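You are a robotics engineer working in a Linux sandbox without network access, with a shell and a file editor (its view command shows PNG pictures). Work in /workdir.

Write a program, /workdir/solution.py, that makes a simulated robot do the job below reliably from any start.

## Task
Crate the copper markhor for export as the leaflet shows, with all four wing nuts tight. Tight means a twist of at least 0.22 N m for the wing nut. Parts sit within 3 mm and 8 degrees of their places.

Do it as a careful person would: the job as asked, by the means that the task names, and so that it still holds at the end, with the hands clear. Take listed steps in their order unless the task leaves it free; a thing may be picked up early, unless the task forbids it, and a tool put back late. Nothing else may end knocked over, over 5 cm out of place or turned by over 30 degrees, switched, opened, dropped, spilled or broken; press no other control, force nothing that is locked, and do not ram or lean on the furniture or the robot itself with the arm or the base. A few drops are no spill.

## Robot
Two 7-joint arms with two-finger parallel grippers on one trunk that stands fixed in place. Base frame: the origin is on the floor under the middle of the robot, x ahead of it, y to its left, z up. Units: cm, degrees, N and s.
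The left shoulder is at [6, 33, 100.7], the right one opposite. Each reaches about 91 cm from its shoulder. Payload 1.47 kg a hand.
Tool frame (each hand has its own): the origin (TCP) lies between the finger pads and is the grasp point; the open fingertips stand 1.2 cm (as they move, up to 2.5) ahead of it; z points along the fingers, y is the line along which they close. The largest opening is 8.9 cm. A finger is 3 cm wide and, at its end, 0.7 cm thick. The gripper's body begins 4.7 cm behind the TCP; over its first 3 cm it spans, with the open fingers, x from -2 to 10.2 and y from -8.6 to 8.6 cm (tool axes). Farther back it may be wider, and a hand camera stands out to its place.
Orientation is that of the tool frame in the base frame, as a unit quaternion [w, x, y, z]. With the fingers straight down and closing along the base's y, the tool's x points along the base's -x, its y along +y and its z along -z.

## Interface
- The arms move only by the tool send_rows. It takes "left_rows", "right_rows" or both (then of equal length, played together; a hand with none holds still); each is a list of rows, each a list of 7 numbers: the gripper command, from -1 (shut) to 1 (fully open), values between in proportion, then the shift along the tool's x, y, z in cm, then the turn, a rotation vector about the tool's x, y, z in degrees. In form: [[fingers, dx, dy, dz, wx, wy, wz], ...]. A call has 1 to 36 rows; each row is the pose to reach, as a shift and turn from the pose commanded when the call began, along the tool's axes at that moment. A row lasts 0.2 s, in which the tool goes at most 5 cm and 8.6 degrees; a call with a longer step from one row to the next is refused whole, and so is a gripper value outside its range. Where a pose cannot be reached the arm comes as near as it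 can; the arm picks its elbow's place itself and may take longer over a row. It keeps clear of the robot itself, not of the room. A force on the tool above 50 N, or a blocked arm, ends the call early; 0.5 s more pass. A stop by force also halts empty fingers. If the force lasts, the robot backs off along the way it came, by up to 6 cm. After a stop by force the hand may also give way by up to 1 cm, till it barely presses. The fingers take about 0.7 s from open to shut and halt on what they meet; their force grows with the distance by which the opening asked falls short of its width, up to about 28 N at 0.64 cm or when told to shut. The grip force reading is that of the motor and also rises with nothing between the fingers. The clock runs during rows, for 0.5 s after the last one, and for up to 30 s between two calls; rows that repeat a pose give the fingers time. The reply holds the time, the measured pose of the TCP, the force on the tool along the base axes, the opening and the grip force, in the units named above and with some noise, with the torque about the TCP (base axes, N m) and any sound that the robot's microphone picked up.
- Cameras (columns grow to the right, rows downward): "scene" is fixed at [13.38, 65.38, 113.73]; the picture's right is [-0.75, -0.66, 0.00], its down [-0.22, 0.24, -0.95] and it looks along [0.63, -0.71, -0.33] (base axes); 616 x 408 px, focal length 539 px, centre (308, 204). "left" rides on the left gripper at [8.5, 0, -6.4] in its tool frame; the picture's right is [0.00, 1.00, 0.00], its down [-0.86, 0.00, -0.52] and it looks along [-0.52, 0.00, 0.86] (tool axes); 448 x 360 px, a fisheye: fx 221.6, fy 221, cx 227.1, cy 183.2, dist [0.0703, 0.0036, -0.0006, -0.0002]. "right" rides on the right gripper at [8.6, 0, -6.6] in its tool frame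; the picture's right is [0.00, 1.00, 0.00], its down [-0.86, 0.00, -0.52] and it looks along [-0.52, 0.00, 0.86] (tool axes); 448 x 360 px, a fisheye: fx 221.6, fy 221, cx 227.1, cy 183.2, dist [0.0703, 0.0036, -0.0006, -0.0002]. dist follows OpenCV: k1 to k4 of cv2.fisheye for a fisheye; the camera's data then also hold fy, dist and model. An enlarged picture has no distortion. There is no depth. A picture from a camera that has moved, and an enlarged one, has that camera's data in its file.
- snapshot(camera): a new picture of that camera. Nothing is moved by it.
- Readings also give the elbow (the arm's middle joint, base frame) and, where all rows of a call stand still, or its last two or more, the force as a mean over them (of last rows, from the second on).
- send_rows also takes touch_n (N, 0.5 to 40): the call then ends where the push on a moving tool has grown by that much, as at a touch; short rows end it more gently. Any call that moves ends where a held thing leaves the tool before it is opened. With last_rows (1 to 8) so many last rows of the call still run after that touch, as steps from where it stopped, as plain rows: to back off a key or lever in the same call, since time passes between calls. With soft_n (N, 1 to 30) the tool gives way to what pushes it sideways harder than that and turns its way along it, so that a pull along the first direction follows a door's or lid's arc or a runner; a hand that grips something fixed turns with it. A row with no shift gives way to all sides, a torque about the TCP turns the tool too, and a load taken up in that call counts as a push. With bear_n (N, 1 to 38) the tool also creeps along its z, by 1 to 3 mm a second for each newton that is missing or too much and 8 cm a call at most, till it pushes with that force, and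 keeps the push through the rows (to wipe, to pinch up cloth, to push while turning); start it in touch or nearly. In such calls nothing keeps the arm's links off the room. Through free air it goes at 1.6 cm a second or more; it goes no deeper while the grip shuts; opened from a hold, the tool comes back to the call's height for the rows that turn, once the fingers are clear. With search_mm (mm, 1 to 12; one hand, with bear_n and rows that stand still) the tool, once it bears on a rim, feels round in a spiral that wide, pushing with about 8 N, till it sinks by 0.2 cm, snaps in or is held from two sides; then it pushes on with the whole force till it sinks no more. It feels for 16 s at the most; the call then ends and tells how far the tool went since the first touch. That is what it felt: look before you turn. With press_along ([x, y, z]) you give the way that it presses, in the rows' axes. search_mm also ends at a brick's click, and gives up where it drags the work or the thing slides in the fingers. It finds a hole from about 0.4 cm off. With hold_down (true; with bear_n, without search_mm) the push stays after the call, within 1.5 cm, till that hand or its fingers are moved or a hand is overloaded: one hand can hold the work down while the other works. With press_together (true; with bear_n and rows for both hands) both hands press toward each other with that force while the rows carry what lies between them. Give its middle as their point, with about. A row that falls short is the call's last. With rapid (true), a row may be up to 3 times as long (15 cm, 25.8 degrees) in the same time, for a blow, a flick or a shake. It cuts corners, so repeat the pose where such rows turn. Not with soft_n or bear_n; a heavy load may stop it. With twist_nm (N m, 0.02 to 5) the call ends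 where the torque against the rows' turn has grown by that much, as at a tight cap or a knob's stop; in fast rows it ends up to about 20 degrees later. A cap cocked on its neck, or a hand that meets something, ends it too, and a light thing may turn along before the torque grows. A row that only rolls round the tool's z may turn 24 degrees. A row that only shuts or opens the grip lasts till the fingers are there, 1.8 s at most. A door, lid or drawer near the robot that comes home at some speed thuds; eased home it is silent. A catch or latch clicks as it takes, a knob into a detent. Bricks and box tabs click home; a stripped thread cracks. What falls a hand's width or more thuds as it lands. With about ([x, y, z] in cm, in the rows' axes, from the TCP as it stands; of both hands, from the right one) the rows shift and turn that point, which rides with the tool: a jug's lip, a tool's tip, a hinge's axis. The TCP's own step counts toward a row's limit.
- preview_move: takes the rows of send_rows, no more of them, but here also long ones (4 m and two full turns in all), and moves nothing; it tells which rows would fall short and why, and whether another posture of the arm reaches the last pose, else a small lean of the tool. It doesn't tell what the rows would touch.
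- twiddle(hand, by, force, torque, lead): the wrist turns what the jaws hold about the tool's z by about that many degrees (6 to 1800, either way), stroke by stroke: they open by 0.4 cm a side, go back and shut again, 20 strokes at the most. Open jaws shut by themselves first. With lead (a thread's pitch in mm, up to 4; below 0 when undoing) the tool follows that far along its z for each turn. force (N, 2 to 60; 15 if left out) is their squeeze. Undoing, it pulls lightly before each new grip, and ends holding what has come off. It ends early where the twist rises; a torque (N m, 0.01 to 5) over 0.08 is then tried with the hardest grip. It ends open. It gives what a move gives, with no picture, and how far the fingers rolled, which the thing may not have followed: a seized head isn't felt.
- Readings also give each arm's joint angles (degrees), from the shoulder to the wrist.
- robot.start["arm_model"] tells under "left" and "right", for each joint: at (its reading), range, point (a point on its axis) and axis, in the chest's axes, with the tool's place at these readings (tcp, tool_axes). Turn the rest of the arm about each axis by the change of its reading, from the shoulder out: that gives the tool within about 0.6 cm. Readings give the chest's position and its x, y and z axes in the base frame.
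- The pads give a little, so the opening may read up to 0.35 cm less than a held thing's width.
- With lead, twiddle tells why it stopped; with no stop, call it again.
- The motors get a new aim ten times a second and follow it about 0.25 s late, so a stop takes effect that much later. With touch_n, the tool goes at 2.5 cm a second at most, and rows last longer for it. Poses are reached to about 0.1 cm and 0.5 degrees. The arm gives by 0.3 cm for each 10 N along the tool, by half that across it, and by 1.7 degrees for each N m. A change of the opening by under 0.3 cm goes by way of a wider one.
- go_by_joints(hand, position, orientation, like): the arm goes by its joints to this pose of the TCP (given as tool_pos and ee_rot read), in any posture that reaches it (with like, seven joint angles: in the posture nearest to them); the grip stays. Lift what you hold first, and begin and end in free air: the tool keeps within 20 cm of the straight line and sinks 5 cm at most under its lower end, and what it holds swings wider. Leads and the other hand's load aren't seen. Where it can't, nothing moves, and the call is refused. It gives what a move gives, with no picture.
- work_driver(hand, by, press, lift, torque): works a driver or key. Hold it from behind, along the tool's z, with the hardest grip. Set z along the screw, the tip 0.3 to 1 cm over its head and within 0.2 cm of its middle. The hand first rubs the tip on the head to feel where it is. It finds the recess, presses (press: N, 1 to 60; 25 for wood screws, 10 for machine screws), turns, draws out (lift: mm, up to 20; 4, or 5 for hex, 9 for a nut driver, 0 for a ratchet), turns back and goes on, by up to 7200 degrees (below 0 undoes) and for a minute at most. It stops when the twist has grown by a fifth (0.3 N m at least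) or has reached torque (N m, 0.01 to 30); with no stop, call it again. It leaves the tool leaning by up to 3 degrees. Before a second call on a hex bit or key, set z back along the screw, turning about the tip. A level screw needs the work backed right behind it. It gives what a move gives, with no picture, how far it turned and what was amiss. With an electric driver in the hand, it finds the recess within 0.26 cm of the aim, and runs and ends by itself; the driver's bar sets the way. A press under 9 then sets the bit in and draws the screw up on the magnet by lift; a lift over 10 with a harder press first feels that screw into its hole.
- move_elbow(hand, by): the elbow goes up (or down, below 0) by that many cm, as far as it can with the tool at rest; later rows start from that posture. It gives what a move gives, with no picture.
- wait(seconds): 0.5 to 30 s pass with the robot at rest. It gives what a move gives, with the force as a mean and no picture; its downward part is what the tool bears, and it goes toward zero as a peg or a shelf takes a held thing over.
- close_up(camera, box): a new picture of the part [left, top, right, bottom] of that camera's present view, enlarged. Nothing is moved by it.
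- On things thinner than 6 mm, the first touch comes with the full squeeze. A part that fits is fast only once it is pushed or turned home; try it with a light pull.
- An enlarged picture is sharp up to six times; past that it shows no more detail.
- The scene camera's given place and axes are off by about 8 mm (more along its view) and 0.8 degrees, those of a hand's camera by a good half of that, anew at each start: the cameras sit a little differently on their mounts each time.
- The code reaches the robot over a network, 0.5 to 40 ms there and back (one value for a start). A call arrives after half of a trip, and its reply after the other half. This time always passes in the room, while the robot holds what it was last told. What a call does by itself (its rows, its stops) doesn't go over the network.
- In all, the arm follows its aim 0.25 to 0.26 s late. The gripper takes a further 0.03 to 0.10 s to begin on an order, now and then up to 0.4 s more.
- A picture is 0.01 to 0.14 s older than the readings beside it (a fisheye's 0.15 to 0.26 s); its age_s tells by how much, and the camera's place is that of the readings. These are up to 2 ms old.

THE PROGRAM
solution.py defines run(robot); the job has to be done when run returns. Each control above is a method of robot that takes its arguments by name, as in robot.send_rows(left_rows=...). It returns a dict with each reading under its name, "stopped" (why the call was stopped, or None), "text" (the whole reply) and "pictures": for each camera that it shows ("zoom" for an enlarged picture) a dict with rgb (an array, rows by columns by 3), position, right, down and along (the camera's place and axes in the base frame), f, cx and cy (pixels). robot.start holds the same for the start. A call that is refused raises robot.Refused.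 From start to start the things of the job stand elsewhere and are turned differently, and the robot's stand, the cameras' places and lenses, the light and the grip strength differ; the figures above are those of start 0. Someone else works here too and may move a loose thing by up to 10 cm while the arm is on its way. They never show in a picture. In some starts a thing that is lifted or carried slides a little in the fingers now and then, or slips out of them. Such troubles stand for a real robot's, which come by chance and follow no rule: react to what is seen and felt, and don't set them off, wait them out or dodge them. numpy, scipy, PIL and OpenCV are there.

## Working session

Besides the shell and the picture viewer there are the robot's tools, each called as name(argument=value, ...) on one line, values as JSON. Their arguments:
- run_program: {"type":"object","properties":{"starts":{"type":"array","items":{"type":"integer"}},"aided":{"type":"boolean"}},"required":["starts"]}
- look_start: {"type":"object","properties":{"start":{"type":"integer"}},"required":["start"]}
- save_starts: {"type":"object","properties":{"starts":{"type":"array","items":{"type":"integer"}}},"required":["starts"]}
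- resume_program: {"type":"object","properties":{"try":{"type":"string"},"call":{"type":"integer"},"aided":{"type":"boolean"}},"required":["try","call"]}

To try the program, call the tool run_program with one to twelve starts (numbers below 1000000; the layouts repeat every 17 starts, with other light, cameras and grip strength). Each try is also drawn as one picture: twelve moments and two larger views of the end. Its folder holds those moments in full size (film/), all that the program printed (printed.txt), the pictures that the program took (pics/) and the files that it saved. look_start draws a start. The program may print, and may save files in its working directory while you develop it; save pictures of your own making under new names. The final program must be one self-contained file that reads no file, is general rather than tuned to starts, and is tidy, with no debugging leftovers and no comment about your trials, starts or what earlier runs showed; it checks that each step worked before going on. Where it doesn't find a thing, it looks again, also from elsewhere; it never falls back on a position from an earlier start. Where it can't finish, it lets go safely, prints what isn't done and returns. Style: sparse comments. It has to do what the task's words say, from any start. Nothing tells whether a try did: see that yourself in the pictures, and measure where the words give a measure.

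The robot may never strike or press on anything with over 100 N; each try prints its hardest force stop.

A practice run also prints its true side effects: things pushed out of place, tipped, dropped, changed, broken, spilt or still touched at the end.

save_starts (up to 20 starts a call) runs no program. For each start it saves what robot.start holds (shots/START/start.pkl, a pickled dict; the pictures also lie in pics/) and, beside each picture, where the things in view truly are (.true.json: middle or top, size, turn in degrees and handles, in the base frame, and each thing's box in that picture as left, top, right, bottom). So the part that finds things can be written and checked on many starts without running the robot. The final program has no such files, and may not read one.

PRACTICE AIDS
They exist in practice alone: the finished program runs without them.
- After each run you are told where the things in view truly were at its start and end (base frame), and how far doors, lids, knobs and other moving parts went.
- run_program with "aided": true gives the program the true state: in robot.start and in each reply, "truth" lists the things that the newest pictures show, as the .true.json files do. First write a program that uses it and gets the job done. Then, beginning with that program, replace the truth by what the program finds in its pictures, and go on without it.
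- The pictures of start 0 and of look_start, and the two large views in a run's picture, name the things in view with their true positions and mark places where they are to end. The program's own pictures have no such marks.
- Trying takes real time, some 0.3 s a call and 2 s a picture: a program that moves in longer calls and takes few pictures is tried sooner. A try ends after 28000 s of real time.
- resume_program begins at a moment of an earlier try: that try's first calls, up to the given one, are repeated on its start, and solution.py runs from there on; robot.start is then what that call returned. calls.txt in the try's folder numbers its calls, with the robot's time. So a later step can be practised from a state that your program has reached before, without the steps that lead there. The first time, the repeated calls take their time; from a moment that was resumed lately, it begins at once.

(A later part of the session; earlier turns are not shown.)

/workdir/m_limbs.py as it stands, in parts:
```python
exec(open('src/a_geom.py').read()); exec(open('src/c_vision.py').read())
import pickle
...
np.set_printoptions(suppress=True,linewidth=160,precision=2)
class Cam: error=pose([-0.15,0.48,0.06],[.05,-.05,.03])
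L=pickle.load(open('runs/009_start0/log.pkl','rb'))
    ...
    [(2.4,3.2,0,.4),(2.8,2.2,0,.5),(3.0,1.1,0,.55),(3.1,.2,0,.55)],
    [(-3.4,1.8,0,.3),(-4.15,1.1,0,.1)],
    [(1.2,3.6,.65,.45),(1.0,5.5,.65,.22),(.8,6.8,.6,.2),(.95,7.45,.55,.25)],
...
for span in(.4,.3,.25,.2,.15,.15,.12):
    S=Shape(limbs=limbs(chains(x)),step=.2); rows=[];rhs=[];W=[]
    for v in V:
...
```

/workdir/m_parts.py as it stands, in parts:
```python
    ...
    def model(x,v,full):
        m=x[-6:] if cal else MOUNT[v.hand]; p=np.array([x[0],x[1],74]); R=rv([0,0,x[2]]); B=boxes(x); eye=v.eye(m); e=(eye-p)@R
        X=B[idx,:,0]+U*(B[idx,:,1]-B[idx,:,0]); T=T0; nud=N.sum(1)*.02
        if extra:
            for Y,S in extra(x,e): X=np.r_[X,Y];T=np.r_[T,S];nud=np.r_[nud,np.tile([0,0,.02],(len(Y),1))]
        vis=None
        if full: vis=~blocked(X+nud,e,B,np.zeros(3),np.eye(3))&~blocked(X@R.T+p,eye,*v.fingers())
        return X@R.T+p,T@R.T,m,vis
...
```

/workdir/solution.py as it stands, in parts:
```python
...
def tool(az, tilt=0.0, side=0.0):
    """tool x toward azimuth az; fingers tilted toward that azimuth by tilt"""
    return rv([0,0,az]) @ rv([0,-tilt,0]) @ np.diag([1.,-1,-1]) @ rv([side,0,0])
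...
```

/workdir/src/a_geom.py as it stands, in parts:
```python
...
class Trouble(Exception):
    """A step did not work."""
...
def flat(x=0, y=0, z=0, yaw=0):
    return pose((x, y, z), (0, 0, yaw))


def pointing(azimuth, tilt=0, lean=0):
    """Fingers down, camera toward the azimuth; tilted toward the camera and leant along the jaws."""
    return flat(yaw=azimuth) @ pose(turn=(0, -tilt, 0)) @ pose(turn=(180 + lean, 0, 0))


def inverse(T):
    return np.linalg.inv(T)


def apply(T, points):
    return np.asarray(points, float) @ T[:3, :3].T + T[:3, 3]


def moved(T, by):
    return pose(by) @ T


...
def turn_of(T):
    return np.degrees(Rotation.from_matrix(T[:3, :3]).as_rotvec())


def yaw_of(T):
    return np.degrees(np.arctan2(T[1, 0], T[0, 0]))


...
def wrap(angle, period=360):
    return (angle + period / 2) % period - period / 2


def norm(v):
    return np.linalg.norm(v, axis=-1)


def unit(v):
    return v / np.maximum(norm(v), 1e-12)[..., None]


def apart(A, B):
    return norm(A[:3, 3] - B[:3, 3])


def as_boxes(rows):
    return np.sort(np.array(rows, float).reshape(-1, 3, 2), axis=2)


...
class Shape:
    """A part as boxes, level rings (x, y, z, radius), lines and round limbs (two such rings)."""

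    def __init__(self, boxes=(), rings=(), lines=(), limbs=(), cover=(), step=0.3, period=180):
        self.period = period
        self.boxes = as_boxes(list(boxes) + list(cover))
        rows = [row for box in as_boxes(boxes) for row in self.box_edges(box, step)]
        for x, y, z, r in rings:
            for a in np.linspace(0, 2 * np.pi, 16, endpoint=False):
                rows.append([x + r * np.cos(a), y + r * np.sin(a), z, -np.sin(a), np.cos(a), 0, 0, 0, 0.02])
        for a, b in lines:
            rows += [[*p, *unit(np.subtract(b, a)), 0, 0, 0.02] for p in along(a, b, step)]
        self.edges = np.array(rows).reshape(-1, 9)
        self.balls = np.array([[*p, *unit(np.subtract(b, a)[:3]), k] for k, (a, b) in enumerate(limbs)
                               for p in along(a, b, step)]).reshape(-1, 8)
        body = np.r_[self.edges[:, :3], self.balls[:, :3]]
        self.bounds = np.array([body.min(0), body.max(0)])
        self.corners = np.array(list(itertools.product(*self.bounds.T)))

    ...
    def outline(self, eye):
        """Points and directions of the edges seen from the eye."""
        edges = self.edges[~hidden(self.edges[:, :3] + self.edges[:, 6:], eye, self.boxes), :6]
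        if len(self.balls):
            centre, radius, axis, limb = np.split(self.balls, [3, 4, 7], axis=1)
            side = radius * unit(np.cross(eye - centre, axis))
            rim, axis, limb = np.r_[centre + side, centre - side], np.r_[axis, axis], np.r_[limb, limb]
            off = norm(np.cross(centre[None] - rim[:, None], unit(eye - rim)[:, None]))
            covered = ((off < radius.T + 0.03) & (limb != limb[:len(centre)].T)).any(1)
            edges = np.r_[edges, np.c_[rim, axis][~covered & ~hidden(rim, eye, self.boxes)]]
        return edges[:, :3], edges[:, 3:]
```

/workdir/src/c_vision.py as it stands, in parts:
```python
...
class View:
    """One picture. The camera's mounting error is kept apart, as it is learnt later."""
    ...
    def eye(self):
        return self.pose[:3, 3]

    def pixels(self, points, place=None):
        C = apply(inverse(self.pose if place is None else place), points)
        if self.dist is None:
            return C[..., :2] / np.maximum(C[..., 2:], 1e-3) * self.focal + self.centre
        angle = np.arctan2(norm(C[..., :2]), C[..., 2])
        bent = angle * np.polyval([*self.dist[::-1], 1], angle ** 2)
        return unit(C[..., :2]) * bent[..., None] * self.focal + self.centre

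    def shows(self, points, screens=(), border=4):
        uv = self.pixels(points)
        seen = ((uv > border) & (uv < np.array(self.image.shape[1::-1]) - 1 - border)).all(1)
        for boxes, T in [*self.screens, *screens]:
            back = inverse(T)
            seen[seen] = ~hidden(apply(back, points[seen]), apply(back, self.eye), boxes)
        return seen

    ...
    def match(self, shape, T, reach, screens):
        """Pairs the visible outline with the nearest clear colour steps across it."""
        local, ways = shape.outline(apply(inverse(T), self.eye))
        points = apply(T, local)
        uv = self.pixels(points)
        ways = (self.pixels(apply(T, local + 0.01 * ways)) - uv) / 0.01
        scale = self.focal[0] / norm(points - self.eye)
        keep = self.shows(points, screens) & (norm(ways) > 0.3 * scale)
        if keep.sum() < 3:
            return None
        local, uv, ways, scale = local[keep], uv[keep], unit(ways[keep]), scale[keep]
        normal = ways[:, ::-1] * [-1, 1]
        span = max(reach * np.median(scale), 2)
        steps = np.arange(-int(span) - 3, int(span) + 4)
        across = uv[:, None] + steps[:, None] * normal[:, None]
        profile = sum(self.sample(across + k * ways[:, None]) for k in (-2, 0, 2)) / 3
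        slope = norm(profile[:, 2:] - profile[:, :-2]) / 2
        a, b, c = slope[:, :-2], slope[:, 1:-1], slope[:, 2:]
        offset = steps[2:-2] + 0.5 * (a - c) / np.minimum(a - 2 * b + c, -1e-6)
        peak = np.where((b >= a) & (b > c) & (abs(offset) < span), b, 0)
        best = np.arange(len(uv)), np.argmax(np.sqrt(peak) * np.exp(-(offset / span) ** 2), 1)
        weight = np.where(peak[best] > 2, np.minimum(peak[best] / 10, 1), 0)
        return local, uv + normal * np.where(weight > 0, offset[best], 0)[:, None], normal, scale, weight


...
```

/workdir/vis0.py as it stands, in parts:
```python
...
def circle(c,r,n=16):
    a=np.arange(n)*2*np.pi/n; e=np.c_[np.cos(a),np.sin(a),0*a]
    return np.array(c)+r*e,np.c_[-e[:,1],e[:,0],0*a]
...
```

View /workdir/tmp/a.png

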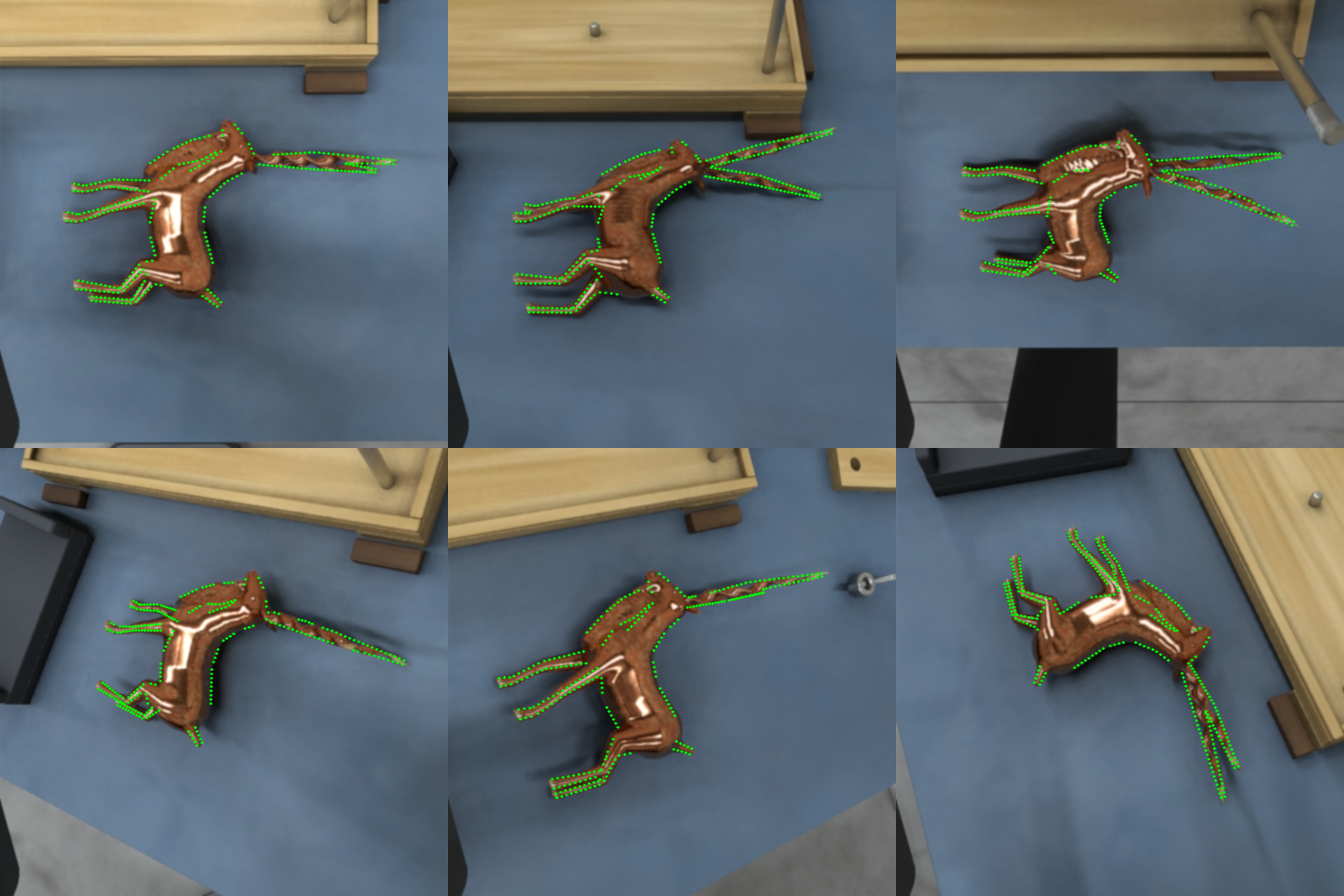

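```bash
cd /workdir && python3 - <<'E'
import re
s=open('src/a_geom.py').read()
s=s.replace("step=0.3, period=180):\n        self.period = period","step=0.3, period=180, tint=None):\n        self.period, self.tint = period, tint")
s=s.replace("np.r_[axis, axis], np.r_[limb, limb]","np.r_[axis, -axis], np.r_[limb, limb]")
s=s.replace("covered = ((off < radius.T + 0.03) & (limb != limb[:len(centre)].T)).any(1)","covered = ((off < radius.T - 0.02) & (limb != limb[:len(centre)].T)).any(1)")
open('src/a_geom.py','w').write(s)
s=open('src/c_vision.py').read()
s=s.replace("""        slope = norm(profile[:, 2:] - profile[:, :-2]) / 2
""","""        if shape.tint:
            profile = 100 * shape.tint(profile)
            slope = np.maximum(profile[:, 2:] - profile[:, :-2], 0) / 2
        else:
            slope = norm(profile[:, 2:] - profile[:, :-2]) / 2
""")
open('src/c_vision.py','w').write(s)
s=open('m_limbs.py').read()
s=s.replace("    [(-3.4,1.8","    [(2.0,2.7,-.1,.6),(2.3,1.5,-.1,.7),(2.6,.3,-.1,.6)],[(-2.6,3.0,0,.7),(-2.9,2.1,0,.7)],\n    [(-3.4,1.8")
s=s.replace("step=.2)","step=.2,tint=copper)").replace("class Cam","""def copper(c):
    red=(c[...,0]-c[...,1])/(c[...,0]+c[...,1]+20)
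    return np.clip(np.maximum(red/.2,(c[...,0]-215)/30),0,1)
class Cam""")
open('m_limbs.py','w').write(s)
E
python3 m_limbs.py
```

```text
0.4 0.03048124999060283
0.3 0.029781407762087396
0.25 0.030083321659648825
0.2 0.02812073935654113
0.15 0.025760090521886863
0.15 0.025206502259982725
0.12 0.023954662430964474
   [(-2.41, 2.38, -0.01, 1.26), (-0.45, 2.65, -0.12, 1.13), (0.92, 2.45, -0.11, 1.32)],
   [(1.56, 1.32, 0.09, 0.75), (2.04, 0.33, -0.01, 0.64), (2.32, -0.59, -0.06, 0.65)],
   [(2.29, -0.78, -0.08, 0.78), (2.97, -0.72, -0.22, 0.59), (3.88, -0.47, -0.2, 0.31)],
   [(2.41, 3.21, -0.19, 0.39), (2.8, 2.16, -0.25, 0.45), (3.0, 1.17, -0.23, 0.54), (3.09, 0.19, -0.2, 0.52)],
   [(2.0, 2.7, -0.1, 0.6), (2.3, 1.5, -0.1, 0.7), (2.6, 0.3, -0.1, 0.6)],
   [(-2.59, 3.0, -0.04, 0.69), (-2.93, 2.11, -0.04, 0.73)],
   [(-3.39, 1.79, 0.09, 0.31), (-4.14, 1.1, 0.11, 0.1)],
   [(1.25, 3.61, 0.58, 0.46), (1.04, 5.43, 0.57, 0.23), (0.78, 6.72, 0.56, 0.19), (0.99, 7.44, 0.52, 0.21)],
   [(1.6, 3.61, -0.89, 0.43), (2.17, 5.44, -1.08, 0.23), (2.16, 6.85, -1.12, 0.19), (2.34, 7.45, -1.05, 0.2)],
   [(-2.03, 3.47, 0.69, 0.67), (-1.92, 4.17, 0.72, 0.47), (-2.67, 5.36, 0.75, 0.22), (-2.16, 7.45, 0.68, 0.19)],
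   [(-2.42, 3.31, -0.72, 0.57), (-2.49, 4.21, -0.74, 0.43), (-3.49, 5.25, -0.74, 0.23), (-3.0, 7.39, -0.85, 0.2)],
   [(2.16, -1.67, 0.16, 0.24), (1.71, -4.13, 1.15, 0.24), (1.0, -7.03, 2.72, 0.05)],
   [(2.2, -1.61, -0.34, 0.25), (1.57, -4.05, -1.18, 0.22), (0.8, -7.15, -2.51, 0.07)],
[-0.01 -0.03  0.  ] [-0.    0.    0.02] 0.7913669064748201
[ 0.   -0.02  0.  ] [0.   0.   0.14] 0.8041237113402062
[0.   0.01 0.  ] [ 0.    0.   -0.08] 0.8243243243243243
[0.01 0.01 0.  ] [-0.    0.   -0.05] 0.8827838827838828
[0.01 0.01 0.  ] [-0.    0.    0.04] 0.8576923076923076
[ 0.02 -0.03  0.  ] [-0.    0.   -0.07] 0.8477508650519031
[-0.04  0.03  0.  ] [ 0.   -0.    0.01] 0.845360824742268
```

View /workdir/tmp/a.png

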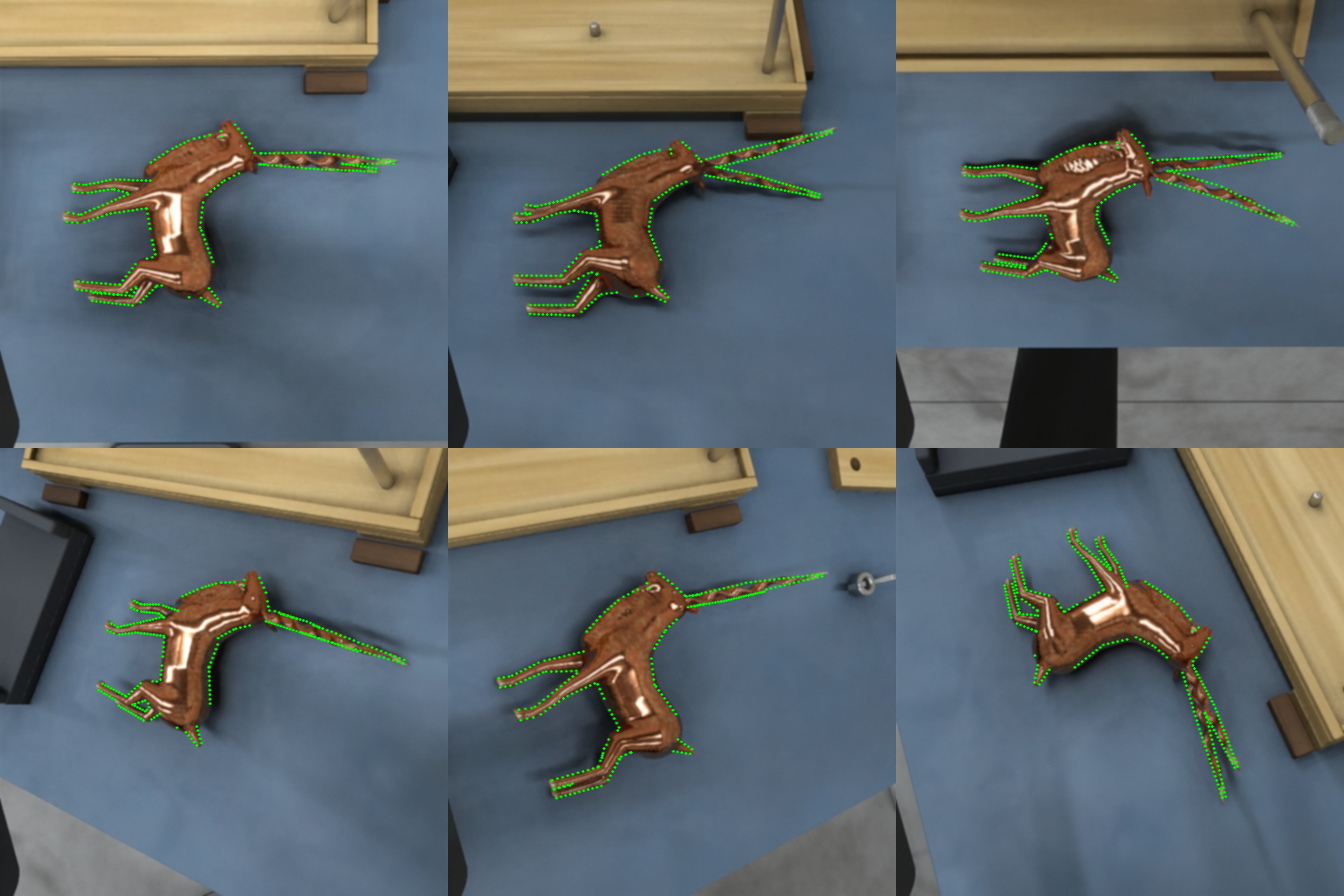

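```bash
cd /workdir && cat > src/b_parts.py <<'E'
# ---------------------------------------------------------------- the kit

ROD_X, ROD_Y, ROD_TOP = 6.35, 9.34, 11.5
FLOOR, RIM, TIER = 2.0, 2.57, 3.7
LID_SEAT, LID_THICK = FLOOR + 2 * TIER, 0.75
SIGNS = (-1, 1)
CORNERS = [(i * ROD_X, j * ROD_Y) for i in SIGNS for j in SIGNS]


def copper(rgb):
    red = (rgb[..., 0] - rgb[..., 1]) / (rgb[..., 0] + rgb[..., 1] + 20)
    return np.clip(np.maximum(red / 0.2, (rgb[..., 0] - 215) / 30), 0, 1)


def slat_shape(half):
    tabs = [[i * half, i * (half - 1.54), -0.29, 0.29, 0, TIER - 0.02] for i in SIGNS]
    return Shape([[-half, half, -0.29, 0.29, 0.52, TIER - 0.52], *tabs])


def pallet_shape():
    a, b, wall = 8.19, 11.17, 0.47
    rim = [box for i in SIGNS for box in ([i * a, i * (a - wall), -b, b, FLOOR, RIM],
                                          [-a, a, i * b, i * (b - wall), FLOOR, RIM])]
    return Shape(rim, rings=[(x, y, ROD_TOP, 0.19) for x, y in CORNERS],
                 limbs=[((x, y, 3, 0.29), (x, y, ROD_TOP - 0.3, 0.29)) for x, y in CORNERS],
                 cover=[[-a, a, -b, b, 0, FLOOR]], step=0.5)


def markhor_shape():
    chains = [
        [(-2.41, 2.38, 0, 1.26), (-0.45, 2.65, -0.12, 1.13), (0.92, 2.45, -0.11, 1.32)],
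        [(1.56, 1.32, 0.09, 0.75), (2.04, 0.33, 0, 0.64), (2.32, -0.59, -0.06, 0.65)],
        [(2.29, -0.78, -0.08, 0.78), (2.97, -0.72, -0.22, 0.59), (3.88, -0.47, -0.2, 0.31)],
        [(2.41, 3.21, -0.19, 0.39), (2.8, 2.16, -0.25, 0.45), (3.0, 1.17, -0.23, 0.54), (3.09, 0.19, -0.2, 0.52)],
        [(2.0, 2.7, -0.1, 0.6), (2.3, 1.5, -0.1, 0.7), (2.6, 0.3, -0.1, 0.6)],
        [(-2.59, 3.0, -0.04, 0.69), (-2.93, 2.11, -0.04, 0.73)],
        [(-3.39, 1.79, 0.09, 0.31), (-4.14, 1.1, 0.11, 0.1)],
        [(1.25, 3.61, 0.58, 0.46), (1.04, 5.43, 0.57, 0.23), (0.78, 6.72, 0.56, 0.19), (0.99, 7.44, 0.52, 0.21)],
        [(1.6, 3.61, -0.89, 0.43), (2.17, 5.44, -1.08, 0.23), (2.16, 6.85, -1.12, 0.19), (2.34, 7.45, -1.05, 0.2)],
        [(-2.03, 3.47, 0.69, 0.67), (-1.92, 4.17, 0.72, 0.47), (-2.67, 5.36, 0.75, 0.22), (-2.16, 7.45, 0.68, 0.19)],
        [(-2.42, 3.31, -0.72, 0.57), (-2.49, 4.21, -0.74, 0.43), (-3.49, 5.25, -0.74, 0.23), (-3.0, 7.39, -0.85, 0.2)],
        [(2.16, -1.67, 0.16, 0.24), (1.71, -4.13, 1.15, 0.24), (1.0, -7.03, 2.72, 0.05)],
        [(2.2, -1.61, -0.34, 0.25), (1.57, -4.05, -1.18, 0.22), (0.8, -7.15, -2.51, 0.07)]]
    return Shape(limbs=[pair for chain in chains for pair in zip(chain, chain[1:])],
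                 step=0.25, period=360, tint=copper)


def nut_shape():
    wings = [((i * a, j * 0.13, za), (i * b, j * 0.13, zb)) for i in SIGNS for j in SIGNS
             for a, za, b, zb in ((0.75, 0.95, 1.2, 1.7), (1.15, 1.76, 1.6, 1.76))]
    return Shape(rings=[(0, 0, 0.86, 0.62), (0, 0, 0.86, 0.4)], lines=wings, step=0.1,
                 cover=[[-0.45, 0.45, -0.45, 0.45, 0, 0.8], *[[i * 0.9, i * 1.6, -0.1, 0.1, 0.7, 1.2] for i in SIGNS]])


SHAPES = {
    "pallet": pallet_shape(),
    "foam": Shape([[-5.37, 5.37, -2.78, 2.78, 0, 1.95],
                   *[[i * 5.37, i * 4.73, -2.78, 2.78, 0, 3.26] for i in SIGNS]]),
    "markhor": markhor_shape(),
    "post": Shape([[-0.68, 0.68, -0.68, 0.68, 0, 7.4],
                   *[[i * 0.38, i * 1.28, j * 0.38, j * 1.28, 0, 7.4] for i in SIGNS for j in SIGNS]],
                  rings=[(0, 0, 7.4, 0.36)], step=0.25, period=90),
    "long slat": slat_shape(8.6),
    "short slat": slat_shape(5.6),
    "lid": Shape([[-10.66, 10.66, -7.67, 7.67, 0, LID_THICK], [-5.3, 5.3, -1.36, 1.36, 0, 2.3]],
                 rings=[(y, x, LID_THICK, 0.37) for x, y in CORNERS], step=0.5),
    "wing nut": nut_shape(),
}


class Thing:
    def __init__(self, kind, T):
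        self.kind, self.pose = kind, T

    @property
    def shape(self):
        return SHAPES[self.kind]

    @property
    def middle(self):
        return apply(self.pose, self.shape.bounds.mean(0))


E
cat > src/e_arm.py <<'E'
# ---------------------------------------------------------------- the robot

OPEN = 8.88
ARM_SPAN, WRIST_BACK, WRIST_ASIDE = 64.88, 24.7, 7.6


def fingertip(width):
    """How far the fingertips stand ahead of the TCP."""
    return 2.5 - 5.5 * (1 - np.sqrt(1 - ((width / 2 - 0.82) / 5.5) ** 2))


def gripper_boxes(width, margin=0.0):
    w, tip = width / 2, fingertip(width)
    rows = [[-2, 2, -w - 4.2, w + 4.2, -7.7, -4.7], [-4, 4.5, -6.5, 6.5, -16, -7.7]]
    for i in SIGNS:
        rows += [[-1.5, 1.5, i * w, i * (w + 0.7), tip - 3.3, tip],
                 [-1.5, 1.5, i * w, i * (w + 2.4), -4.7, tip - 3.3]]
    return as_boxes(rows) + [-margin, margin]


class Camera:
    def __init__(self, rig, name, picture, tool=np.eye(4)):
        self.rig, self.name, self.error = rig, name, np.eye(4)
        self.wide = View(picture, self, [])
        self.mount = inverse(tool) @ self.wide.given

    def predicted(self):
        arm = self.rig.arms.get(self.name)
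        self.wide.given = arm.pose @ self.mount if arm else self.mount
        return self.wide

    def take(self, points=None):
        """A picture, enlarged around the points."""
        box = None
        if points is not None:
            size = np.array(self.wide.image.shape[1::-1])
            uv = np.clip(self.predicted().pixels(points), 0, size)
            side = np.clip(np.ptp(uv, axis=0).max() + 16, 70, None)
            if side < 270:
                corner = np.clip((uv.min(0) + uv.max(0) - side) / 2, 0, size - side)
                box = [int(v) for v in (*corner, *(corner + side))]
        reply = self.rig.robot.close_up(camera=self.name, box=box) if box else self.rig.robot.snapshot(camera=self.name)
        screens = [(gripper_boxes(arm.width, 0.2), arm.pose) for arm in self.rig.arms.values()]
        return View(reply["pictures"]["zoom" if box else self.name], self, screens)


class Arm:
    def __init__(self, rig, side):
        self.rig, self.side, self.grip = rig, side, 1.0
        self.sign = 1 if side == "left" else -1
        self.model = rig.reading["arm_model"][side]
        self.chest = pose(rig.reading["chest position"])
        self.chest[:3, :3] = np.array(rig.reading["chest axes"]).T
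        self.shoulder = apply(self.chest, self.model["point"][1])

    def read(self, name):
        return np.array(self.rig.reading[f"{self.side}_{name}"], float)

    @property
    def pose(self):
        T = pose(self.read("tool_pos"))
        T[:3, :3] = Rotation.from_quat(np.roll(self.read("ee_rot"), -1)).as_matrix()
        return T

    @property
    def width(self):
        return float(self.read("gripper_width"))

    @property
    def camera(self):
        return self.rig.cameras[self.side]

    def bearing(self, point):
        return np.degrees(np.arctan2(point[1] - self.shoulder[1], point[0] - self.shoulder[0]))

    def roll(self, T):
        return wrap(yaw_of(T) - self.bearing(T[:3, 3]))

    def spare(self, T):
        """How much reach is left at this pose of the tool."""
        way = T[:3, 3] - WRIST_BACK * T[:3, 2] - self.shoulder
        ahead = way @ T[:3, 2]
        return ARM_SPAN - np.hypot(ahead, norm(way - ahead * T[:3, 2]) - WRIST_ASIDE)

    def posture(self, goal):
        """Joint angles for the pose, with the elbow up and the arm untwisted."""
        M = self.model
        goal = inverse(self.chest) @ goal
        facing = np.degrees(np.arctan2(goal[1, 3] - M["point"][1][1], goal[0, 3] - M["point"][1][0]))
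        q = np.array([-self.sign * facing, 30, 0, 90, 0, 55, self.sign * wrap(yaw_of(goal) - facing)])
        for it in range(60):
            T, axes, points = np.eye(4), [], []
            for axis, point, angle in zip(unit(np.array(M["axis"])), np.array(M["point"]), q - M["at"]):
                axes.append(T[:3, :3] @ axis)
                points.append(apply(T, point))
                T = T @ pose(point, axis * angle) @ pose(-point)
            T = T @ pose(M["tcp"])
            T[:3, :3] = T[:3, :3] @ np.array(M["tool_axes"]).T
            miss = np.r_[goal[:3, 3] - T[:3, 3], 20 * np.radians(turn_of(goal @ inverse(T)))]
            J = np.r_[np.cross(axes, T[:3, 3] - np.array(points)).T, 20 * np.array(axes).T]
            K = J.T @ np.linalg.inv(J @ J.T + 0.5 * np.eye(6))
            untwist = -np.radians(q) * [0, 0, 0.3, 0, 0.1, 0, 0] * (it < 45)
            step = K @ miss + untwist - K @ J @ untwist
            q = q + np.degrees(step * min(1, 0.3 / max(abs(step).max(), 1e-9)))
        return q

    def rows(self, goal, speed=4.0, count=None):
        """Rows along the straight line, with a soft start and end."""
        now = self.pose
        step = inverse(now) @ goal
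        shift, turn = step[:3, 3], turn_of(step)
        count = count or int(np.ceil(max(1.5 * norm(shift) / speed, 1.5 * norm(turn) / (2 * speed), 1)))
        t = np.arange(1, count + 1) / count
        return [[self.grip, *map(float, shift * s), *map(float, turn * s)] for s in t * t * (3 - 2 * t)]

    def send(self, rows, **options):
        return self.rig.call("send_rows", **{f"{self.side}_rows": rows}, **options)

    def go(self, goal, speed=4.0, **options):
        """A straight move; gives the reason if it was stopped."""
        rolled = self.roll(goal) - self.roll(self.pose)
        rows = self.rows(goal, speed)
        if len(rows) <= 36 and abs(rolled) < 150:
            return self.send(rows, **options)
        now = self.pose
        half = pose(now[:3, 3]) @ flat(yaw=rolled / 2) @ pose(-now[:3, 3]) @ now
        half[:3, 3] = (now[:3, 3] + goal[:3, 3]) / 2
        return self.go(half, speed, **options) or self.go(goal, speed, **options)

    def travel(self, goal, speed=4.0):
        stopped = self.go(goal, speed)
        if stopped and apart(self.pose, goal) > 1:
            raise Trouble(f"the {self.side} arm was stopped: {stopped}")

    def swing(self, goal):
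        """A move by the joints, through free air."""
        quat = np.roll(Rotation.from_matrix(goal[:3, :3]).as_quat(), 1)
        try:
            self.rig.call("go_by_joints", hand=self.side, position=goal[:3, 3].tolist(),
                          orientation=quat.tolist(), like=self.posture(goal).tolist())
        except self.rig.robot.Refused:
            self.travel(goal)

    def settle(self, goal, point=(0, 0, 0), within=0.04):
        """Small corrections till the point, which rides with the tool, is where the goal has it."""
        for _ in range(5):
            if norm((apply(self.pose, point) - apply(goal, point))[:2]) < within and apart(self.pose, goal) < 0.3:
                break
            rows = self.rows(goal, 1.5)
            self.send(rows + rows[-1:])

    def jaws(self, width):
        """Sets the opening; 0 grips."""
        self.grip = float(np.clip(2 * width / OPEN - 1, -1, 1))
        self.send([[self.grip, 0, 0, 0, 0, 0, 0]])

    def viewpoint(self, point, distance, azimuth, tilt=31, lean=0):
        """The tool pose from which the hand's camera looks at the point."""
        T = pointing(azimuth, tilt, lean)
        return moved(T, np.array(point) - apply(T @ self.camera.mount, (0, 0, distance)))


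class Rig:
    def __init__(self, robot):
        self.robot, self.reading = robot, robot.start
        self.arms = {side: Arm(self, side) for side in ("left", "right")}
        self.cameras = {}
        for name in ("scene", "left", "right"):
            picture = robot.start["pictures"].get(name) or robot.snapshot(camera=name)["pictures"][name]
            self.cameras[name] = Camera(self, name, picture, self.arms[name].pose if name in self.arms else np.eye(4))

    def call(self, name, **arguments):
        self.reading = getattr(self.robot, name)(**arguments)
        return self.reading["stopped"]

    def rest(self):
        self.call("wait", seconds=0.5)


E
cat > src/x_survey.py <<'E'
import pickle
def run(robot):
    rig=Rig(robot); L,R=rig.arms['left'],rig.arms['right']; log=[]; truth=list(robot.start.get('truth') or [])
    def shot(arm,tag,box=None):
        r=robot.close_up(camera=arm.side,box=box) if box else robot.snapshot(camera=arm.side)
        log.append(dict(list(r['pictures'].values())[0],cam=arm.side,tag=tag,tools={k:(a.width,a.pose) for k,a in rig.arms.items()},truth=r.get('truth')))
    L.swing(moved(pointing(20,15),(48,40,106)))
    for arm,pts in((R,[(70,-6),(60,-28),(78,-32),(58,-6)]),(L,[(58,22),(78,22),(66,6)])):
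        for x,y in pts:
            arm.swing(arm.viewpoint((x,y,74),36,0)); rig.rest(); shot(arm,'top'); shot(arm,'topzoom',[87,20,367,300])
        for az,tilt,lean in((0,31,0),(0,52,0),(50*-arm.sign,35,0),(-50*-arm.sign,20,22*arm.sign*-1)):
            T=arm.viewpoint((75.4,-5,77),28,az,tilt,lean); print(arm.side,az,round(arm.spare(T),1))
            arm.swing(T); rig.rest(); shot(arm,'cal',[107,60,347,300])
        arm.swing(moved(pointing(20*arm.sign,15),(48,40*arm.sign,106)))
    r=robot.snapshot(camera='scene'); log.append(dict(r['pictures']['scene'],cam='scene',tag='scene',tools={k:(a.width,a.pose) for k,a in rig.arms.items()},truth=r.get('truth')))
    pickle.dump(log,open('log.pkl','wb'))
E
cat src/a_geom.py src/b_parts.py src/c_vision.py src/e_arm.py src/x_survey.py > solution.py && python3 -c "
import time;t=time.time();import solution as s;print(time.time()-t,{k:(len(v.edges),len(v.balls)) for k,v in s.SHAPES.items()})"
```

```text
1.1305866241455078 {'pallet': (376, 64), 'foam': (372, 0), 'markhor': (0, 156), 'post': (468, 0), 'long slat': (332, 0), 'short slat': (252, 0), 'lid': (420, 0), 'wing nut': (80, 0)}
```

run_program(starts=[3], aided=true)

```text
start 3: the program ran to its end; ended at 60 s after 56 calls; force stops 0; side effects: none; picture: runs/010_start3/film.png
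truly, at the start (base frame, cm): foam bed middle [58.9, 4.8, 75.6], turned -93.0 degrees; copper markhor miniature middle [59.9, -8.1, 76.0], turned 0.0 degrees; grooved post middle [55.9, 20.4, 77.7], turned -98.0 degrees; grooved post middle [62.3, 19.8, 77.7], turned -122.0 degrees; grooved post middle [54.2, 14.6, 77.7], turned -51.0 degrees; grooved post middle [62.8, 11.0, 77.7], turned -103.0 degrees; long slat middle [69.7, 19.8, 75.8], turned -90.0 degrees; long slat middle [86.6, 16.3, 75.8], turned -90.0 degrees; long slat middle [76.7, 28.7, 75.8], turned -95.0 degrees; long slat middle [91.0, 18.0, 75.8], turned -105.0 degrees; short slat middle [56.0, 31.5, 75.8], turned -90.0 degrees; short slat middle [59.5, 31.5, 75.8], turned -90.0 degrees; short slat middle [63.0, 31.5, 75.8], turned -90.0 degrees; short slat middle [66.5, 31.5, 75.8], turned -90.0 degrees; crate lid middle [86.8, -31.3, 75.2], turned -88.0 degrees; wing nut middle [71.3, -20.6, 74.9], turned -102.0 degrees
truly, at the end (base frame, cm): foam bed middle [58.9, 4.8, 75.6], turned -93.0 degrees; copper markhor miniature middle [59.9, -8.1, 76.0], turned 0.0 degrees; grooved post middle [55.9, 20.4, 77.7], turned -98.0 degrees; grooved post middle [62.3, 19.8, 77.7], turned -122.0 degrees; grooved post middle [54.2, 14.6, 77.7], turned -51.0 degrees; grooved post middle [62.8, 11.0, 77.7], turned -103.0 degrees; long slat middle [69.7, 19.8, 75.8], turned -90.0 degrees; long slat middle [86.6, 16.3, 75.8], turned -90.0 degrees; long slat middle [76.7, 28.7, 75.8], turned -95.0 degrees; long slat middle [91.0, 18.0, 75.8], turned -105.0 degrees; short slat middle [56.0, 31.5, 75.8], turned -90.0 degrees; short slat middle [59.5, 31.5, 75.8], turned -90.0 degrees; short slat middle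 [63.0, 31.5, 75.8], turned -90.0 degrees; short slat middle [66.5, 31.5, 75.8], turned -90.0 degrees; crate lid middle [86.8, -31.3, 75.2], turned -88.0 degrees; wing nut middle [71.3, -20.6, 74.9], turned -102.0 degrees
right 0 10.6
right 0 21.9
right 50 12.1
right -50 12.9
left 0 5.4
left 0 15.7
left -50 8.9
left 50 8.1
```

```bash
cd /workdir && cat > dv.py <<'E'
import pickle,glob,time,json,sys
for f in('a_geom','b_parts','c_vision','d_find','e_arm'):
    try: exec(open(f'/workdir/src/{f}.py').read())
    except FileNotFoundError: pass
np.set_printoptions(suppress=True,linewidth=170,precision=2)
def sheet(ims,cols,out='tmp/a.png',scale=1):
    h=max(i.shape[0] for i in ims);w=max(i.shape[1] for i in ims)
    M=np.zeros((h*((len(ims)+cols-1)//cols),w*cols,3),np.uint8)
    for k,i in enumerate(ims): M[k//cols*h:k//cols*h+i.shape[0],k%cols*w:k%cols*w+i.shape[1]]=i
    if scale!=1: M=cv2.resize(M,None,fx=scale,fy=scale,interpolation=cv2.INTER_AREA)
    cv2.imwrite(out,M[...,::-1])
class Cam:
    def __init__(s,name): s.error=np.eye(4); s.name=name
def load(run):
    L=pickle.load(open(run+'/log.pkl','rb')); C={k:Cam(k) for k in('left','right','scene')}; V=[]
    for P in L:
        v=View(P,C[P['cam']],[(gripper_boxes(w,.2),T) for w,T in P['tools'].values()]); v.P=P; V.append(v)
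    return V,C
def overlay(v,things,screens=(),scale=1):
    im=cv2.resize(v.P['rgb'],None,fx=scale,fy=scale,interpolation=cv2.INTER_CUBIC)
    for S,T in things:
        X=apply(T,S.outline(apply(inverse(T),v.eye))[0]); X=X[v.shows(X,screens)]
        for u in (v.pixels(X)+.5)*scale-.5: cv2.circle(im,tuple(np.round(u*16).astype(int)),12,(255,0,255),-1,cv2.LINE_AA,4)
    return im
E
python3 - <<'E'
from dv import *
V,C=load('runs/010_start3')
sheet([v.P['rgb'] for v in V if v.P['tag']=='top']+[V[-1].P['rgb'][:360,100:548]],3)
E
```

```text
(no output)
```

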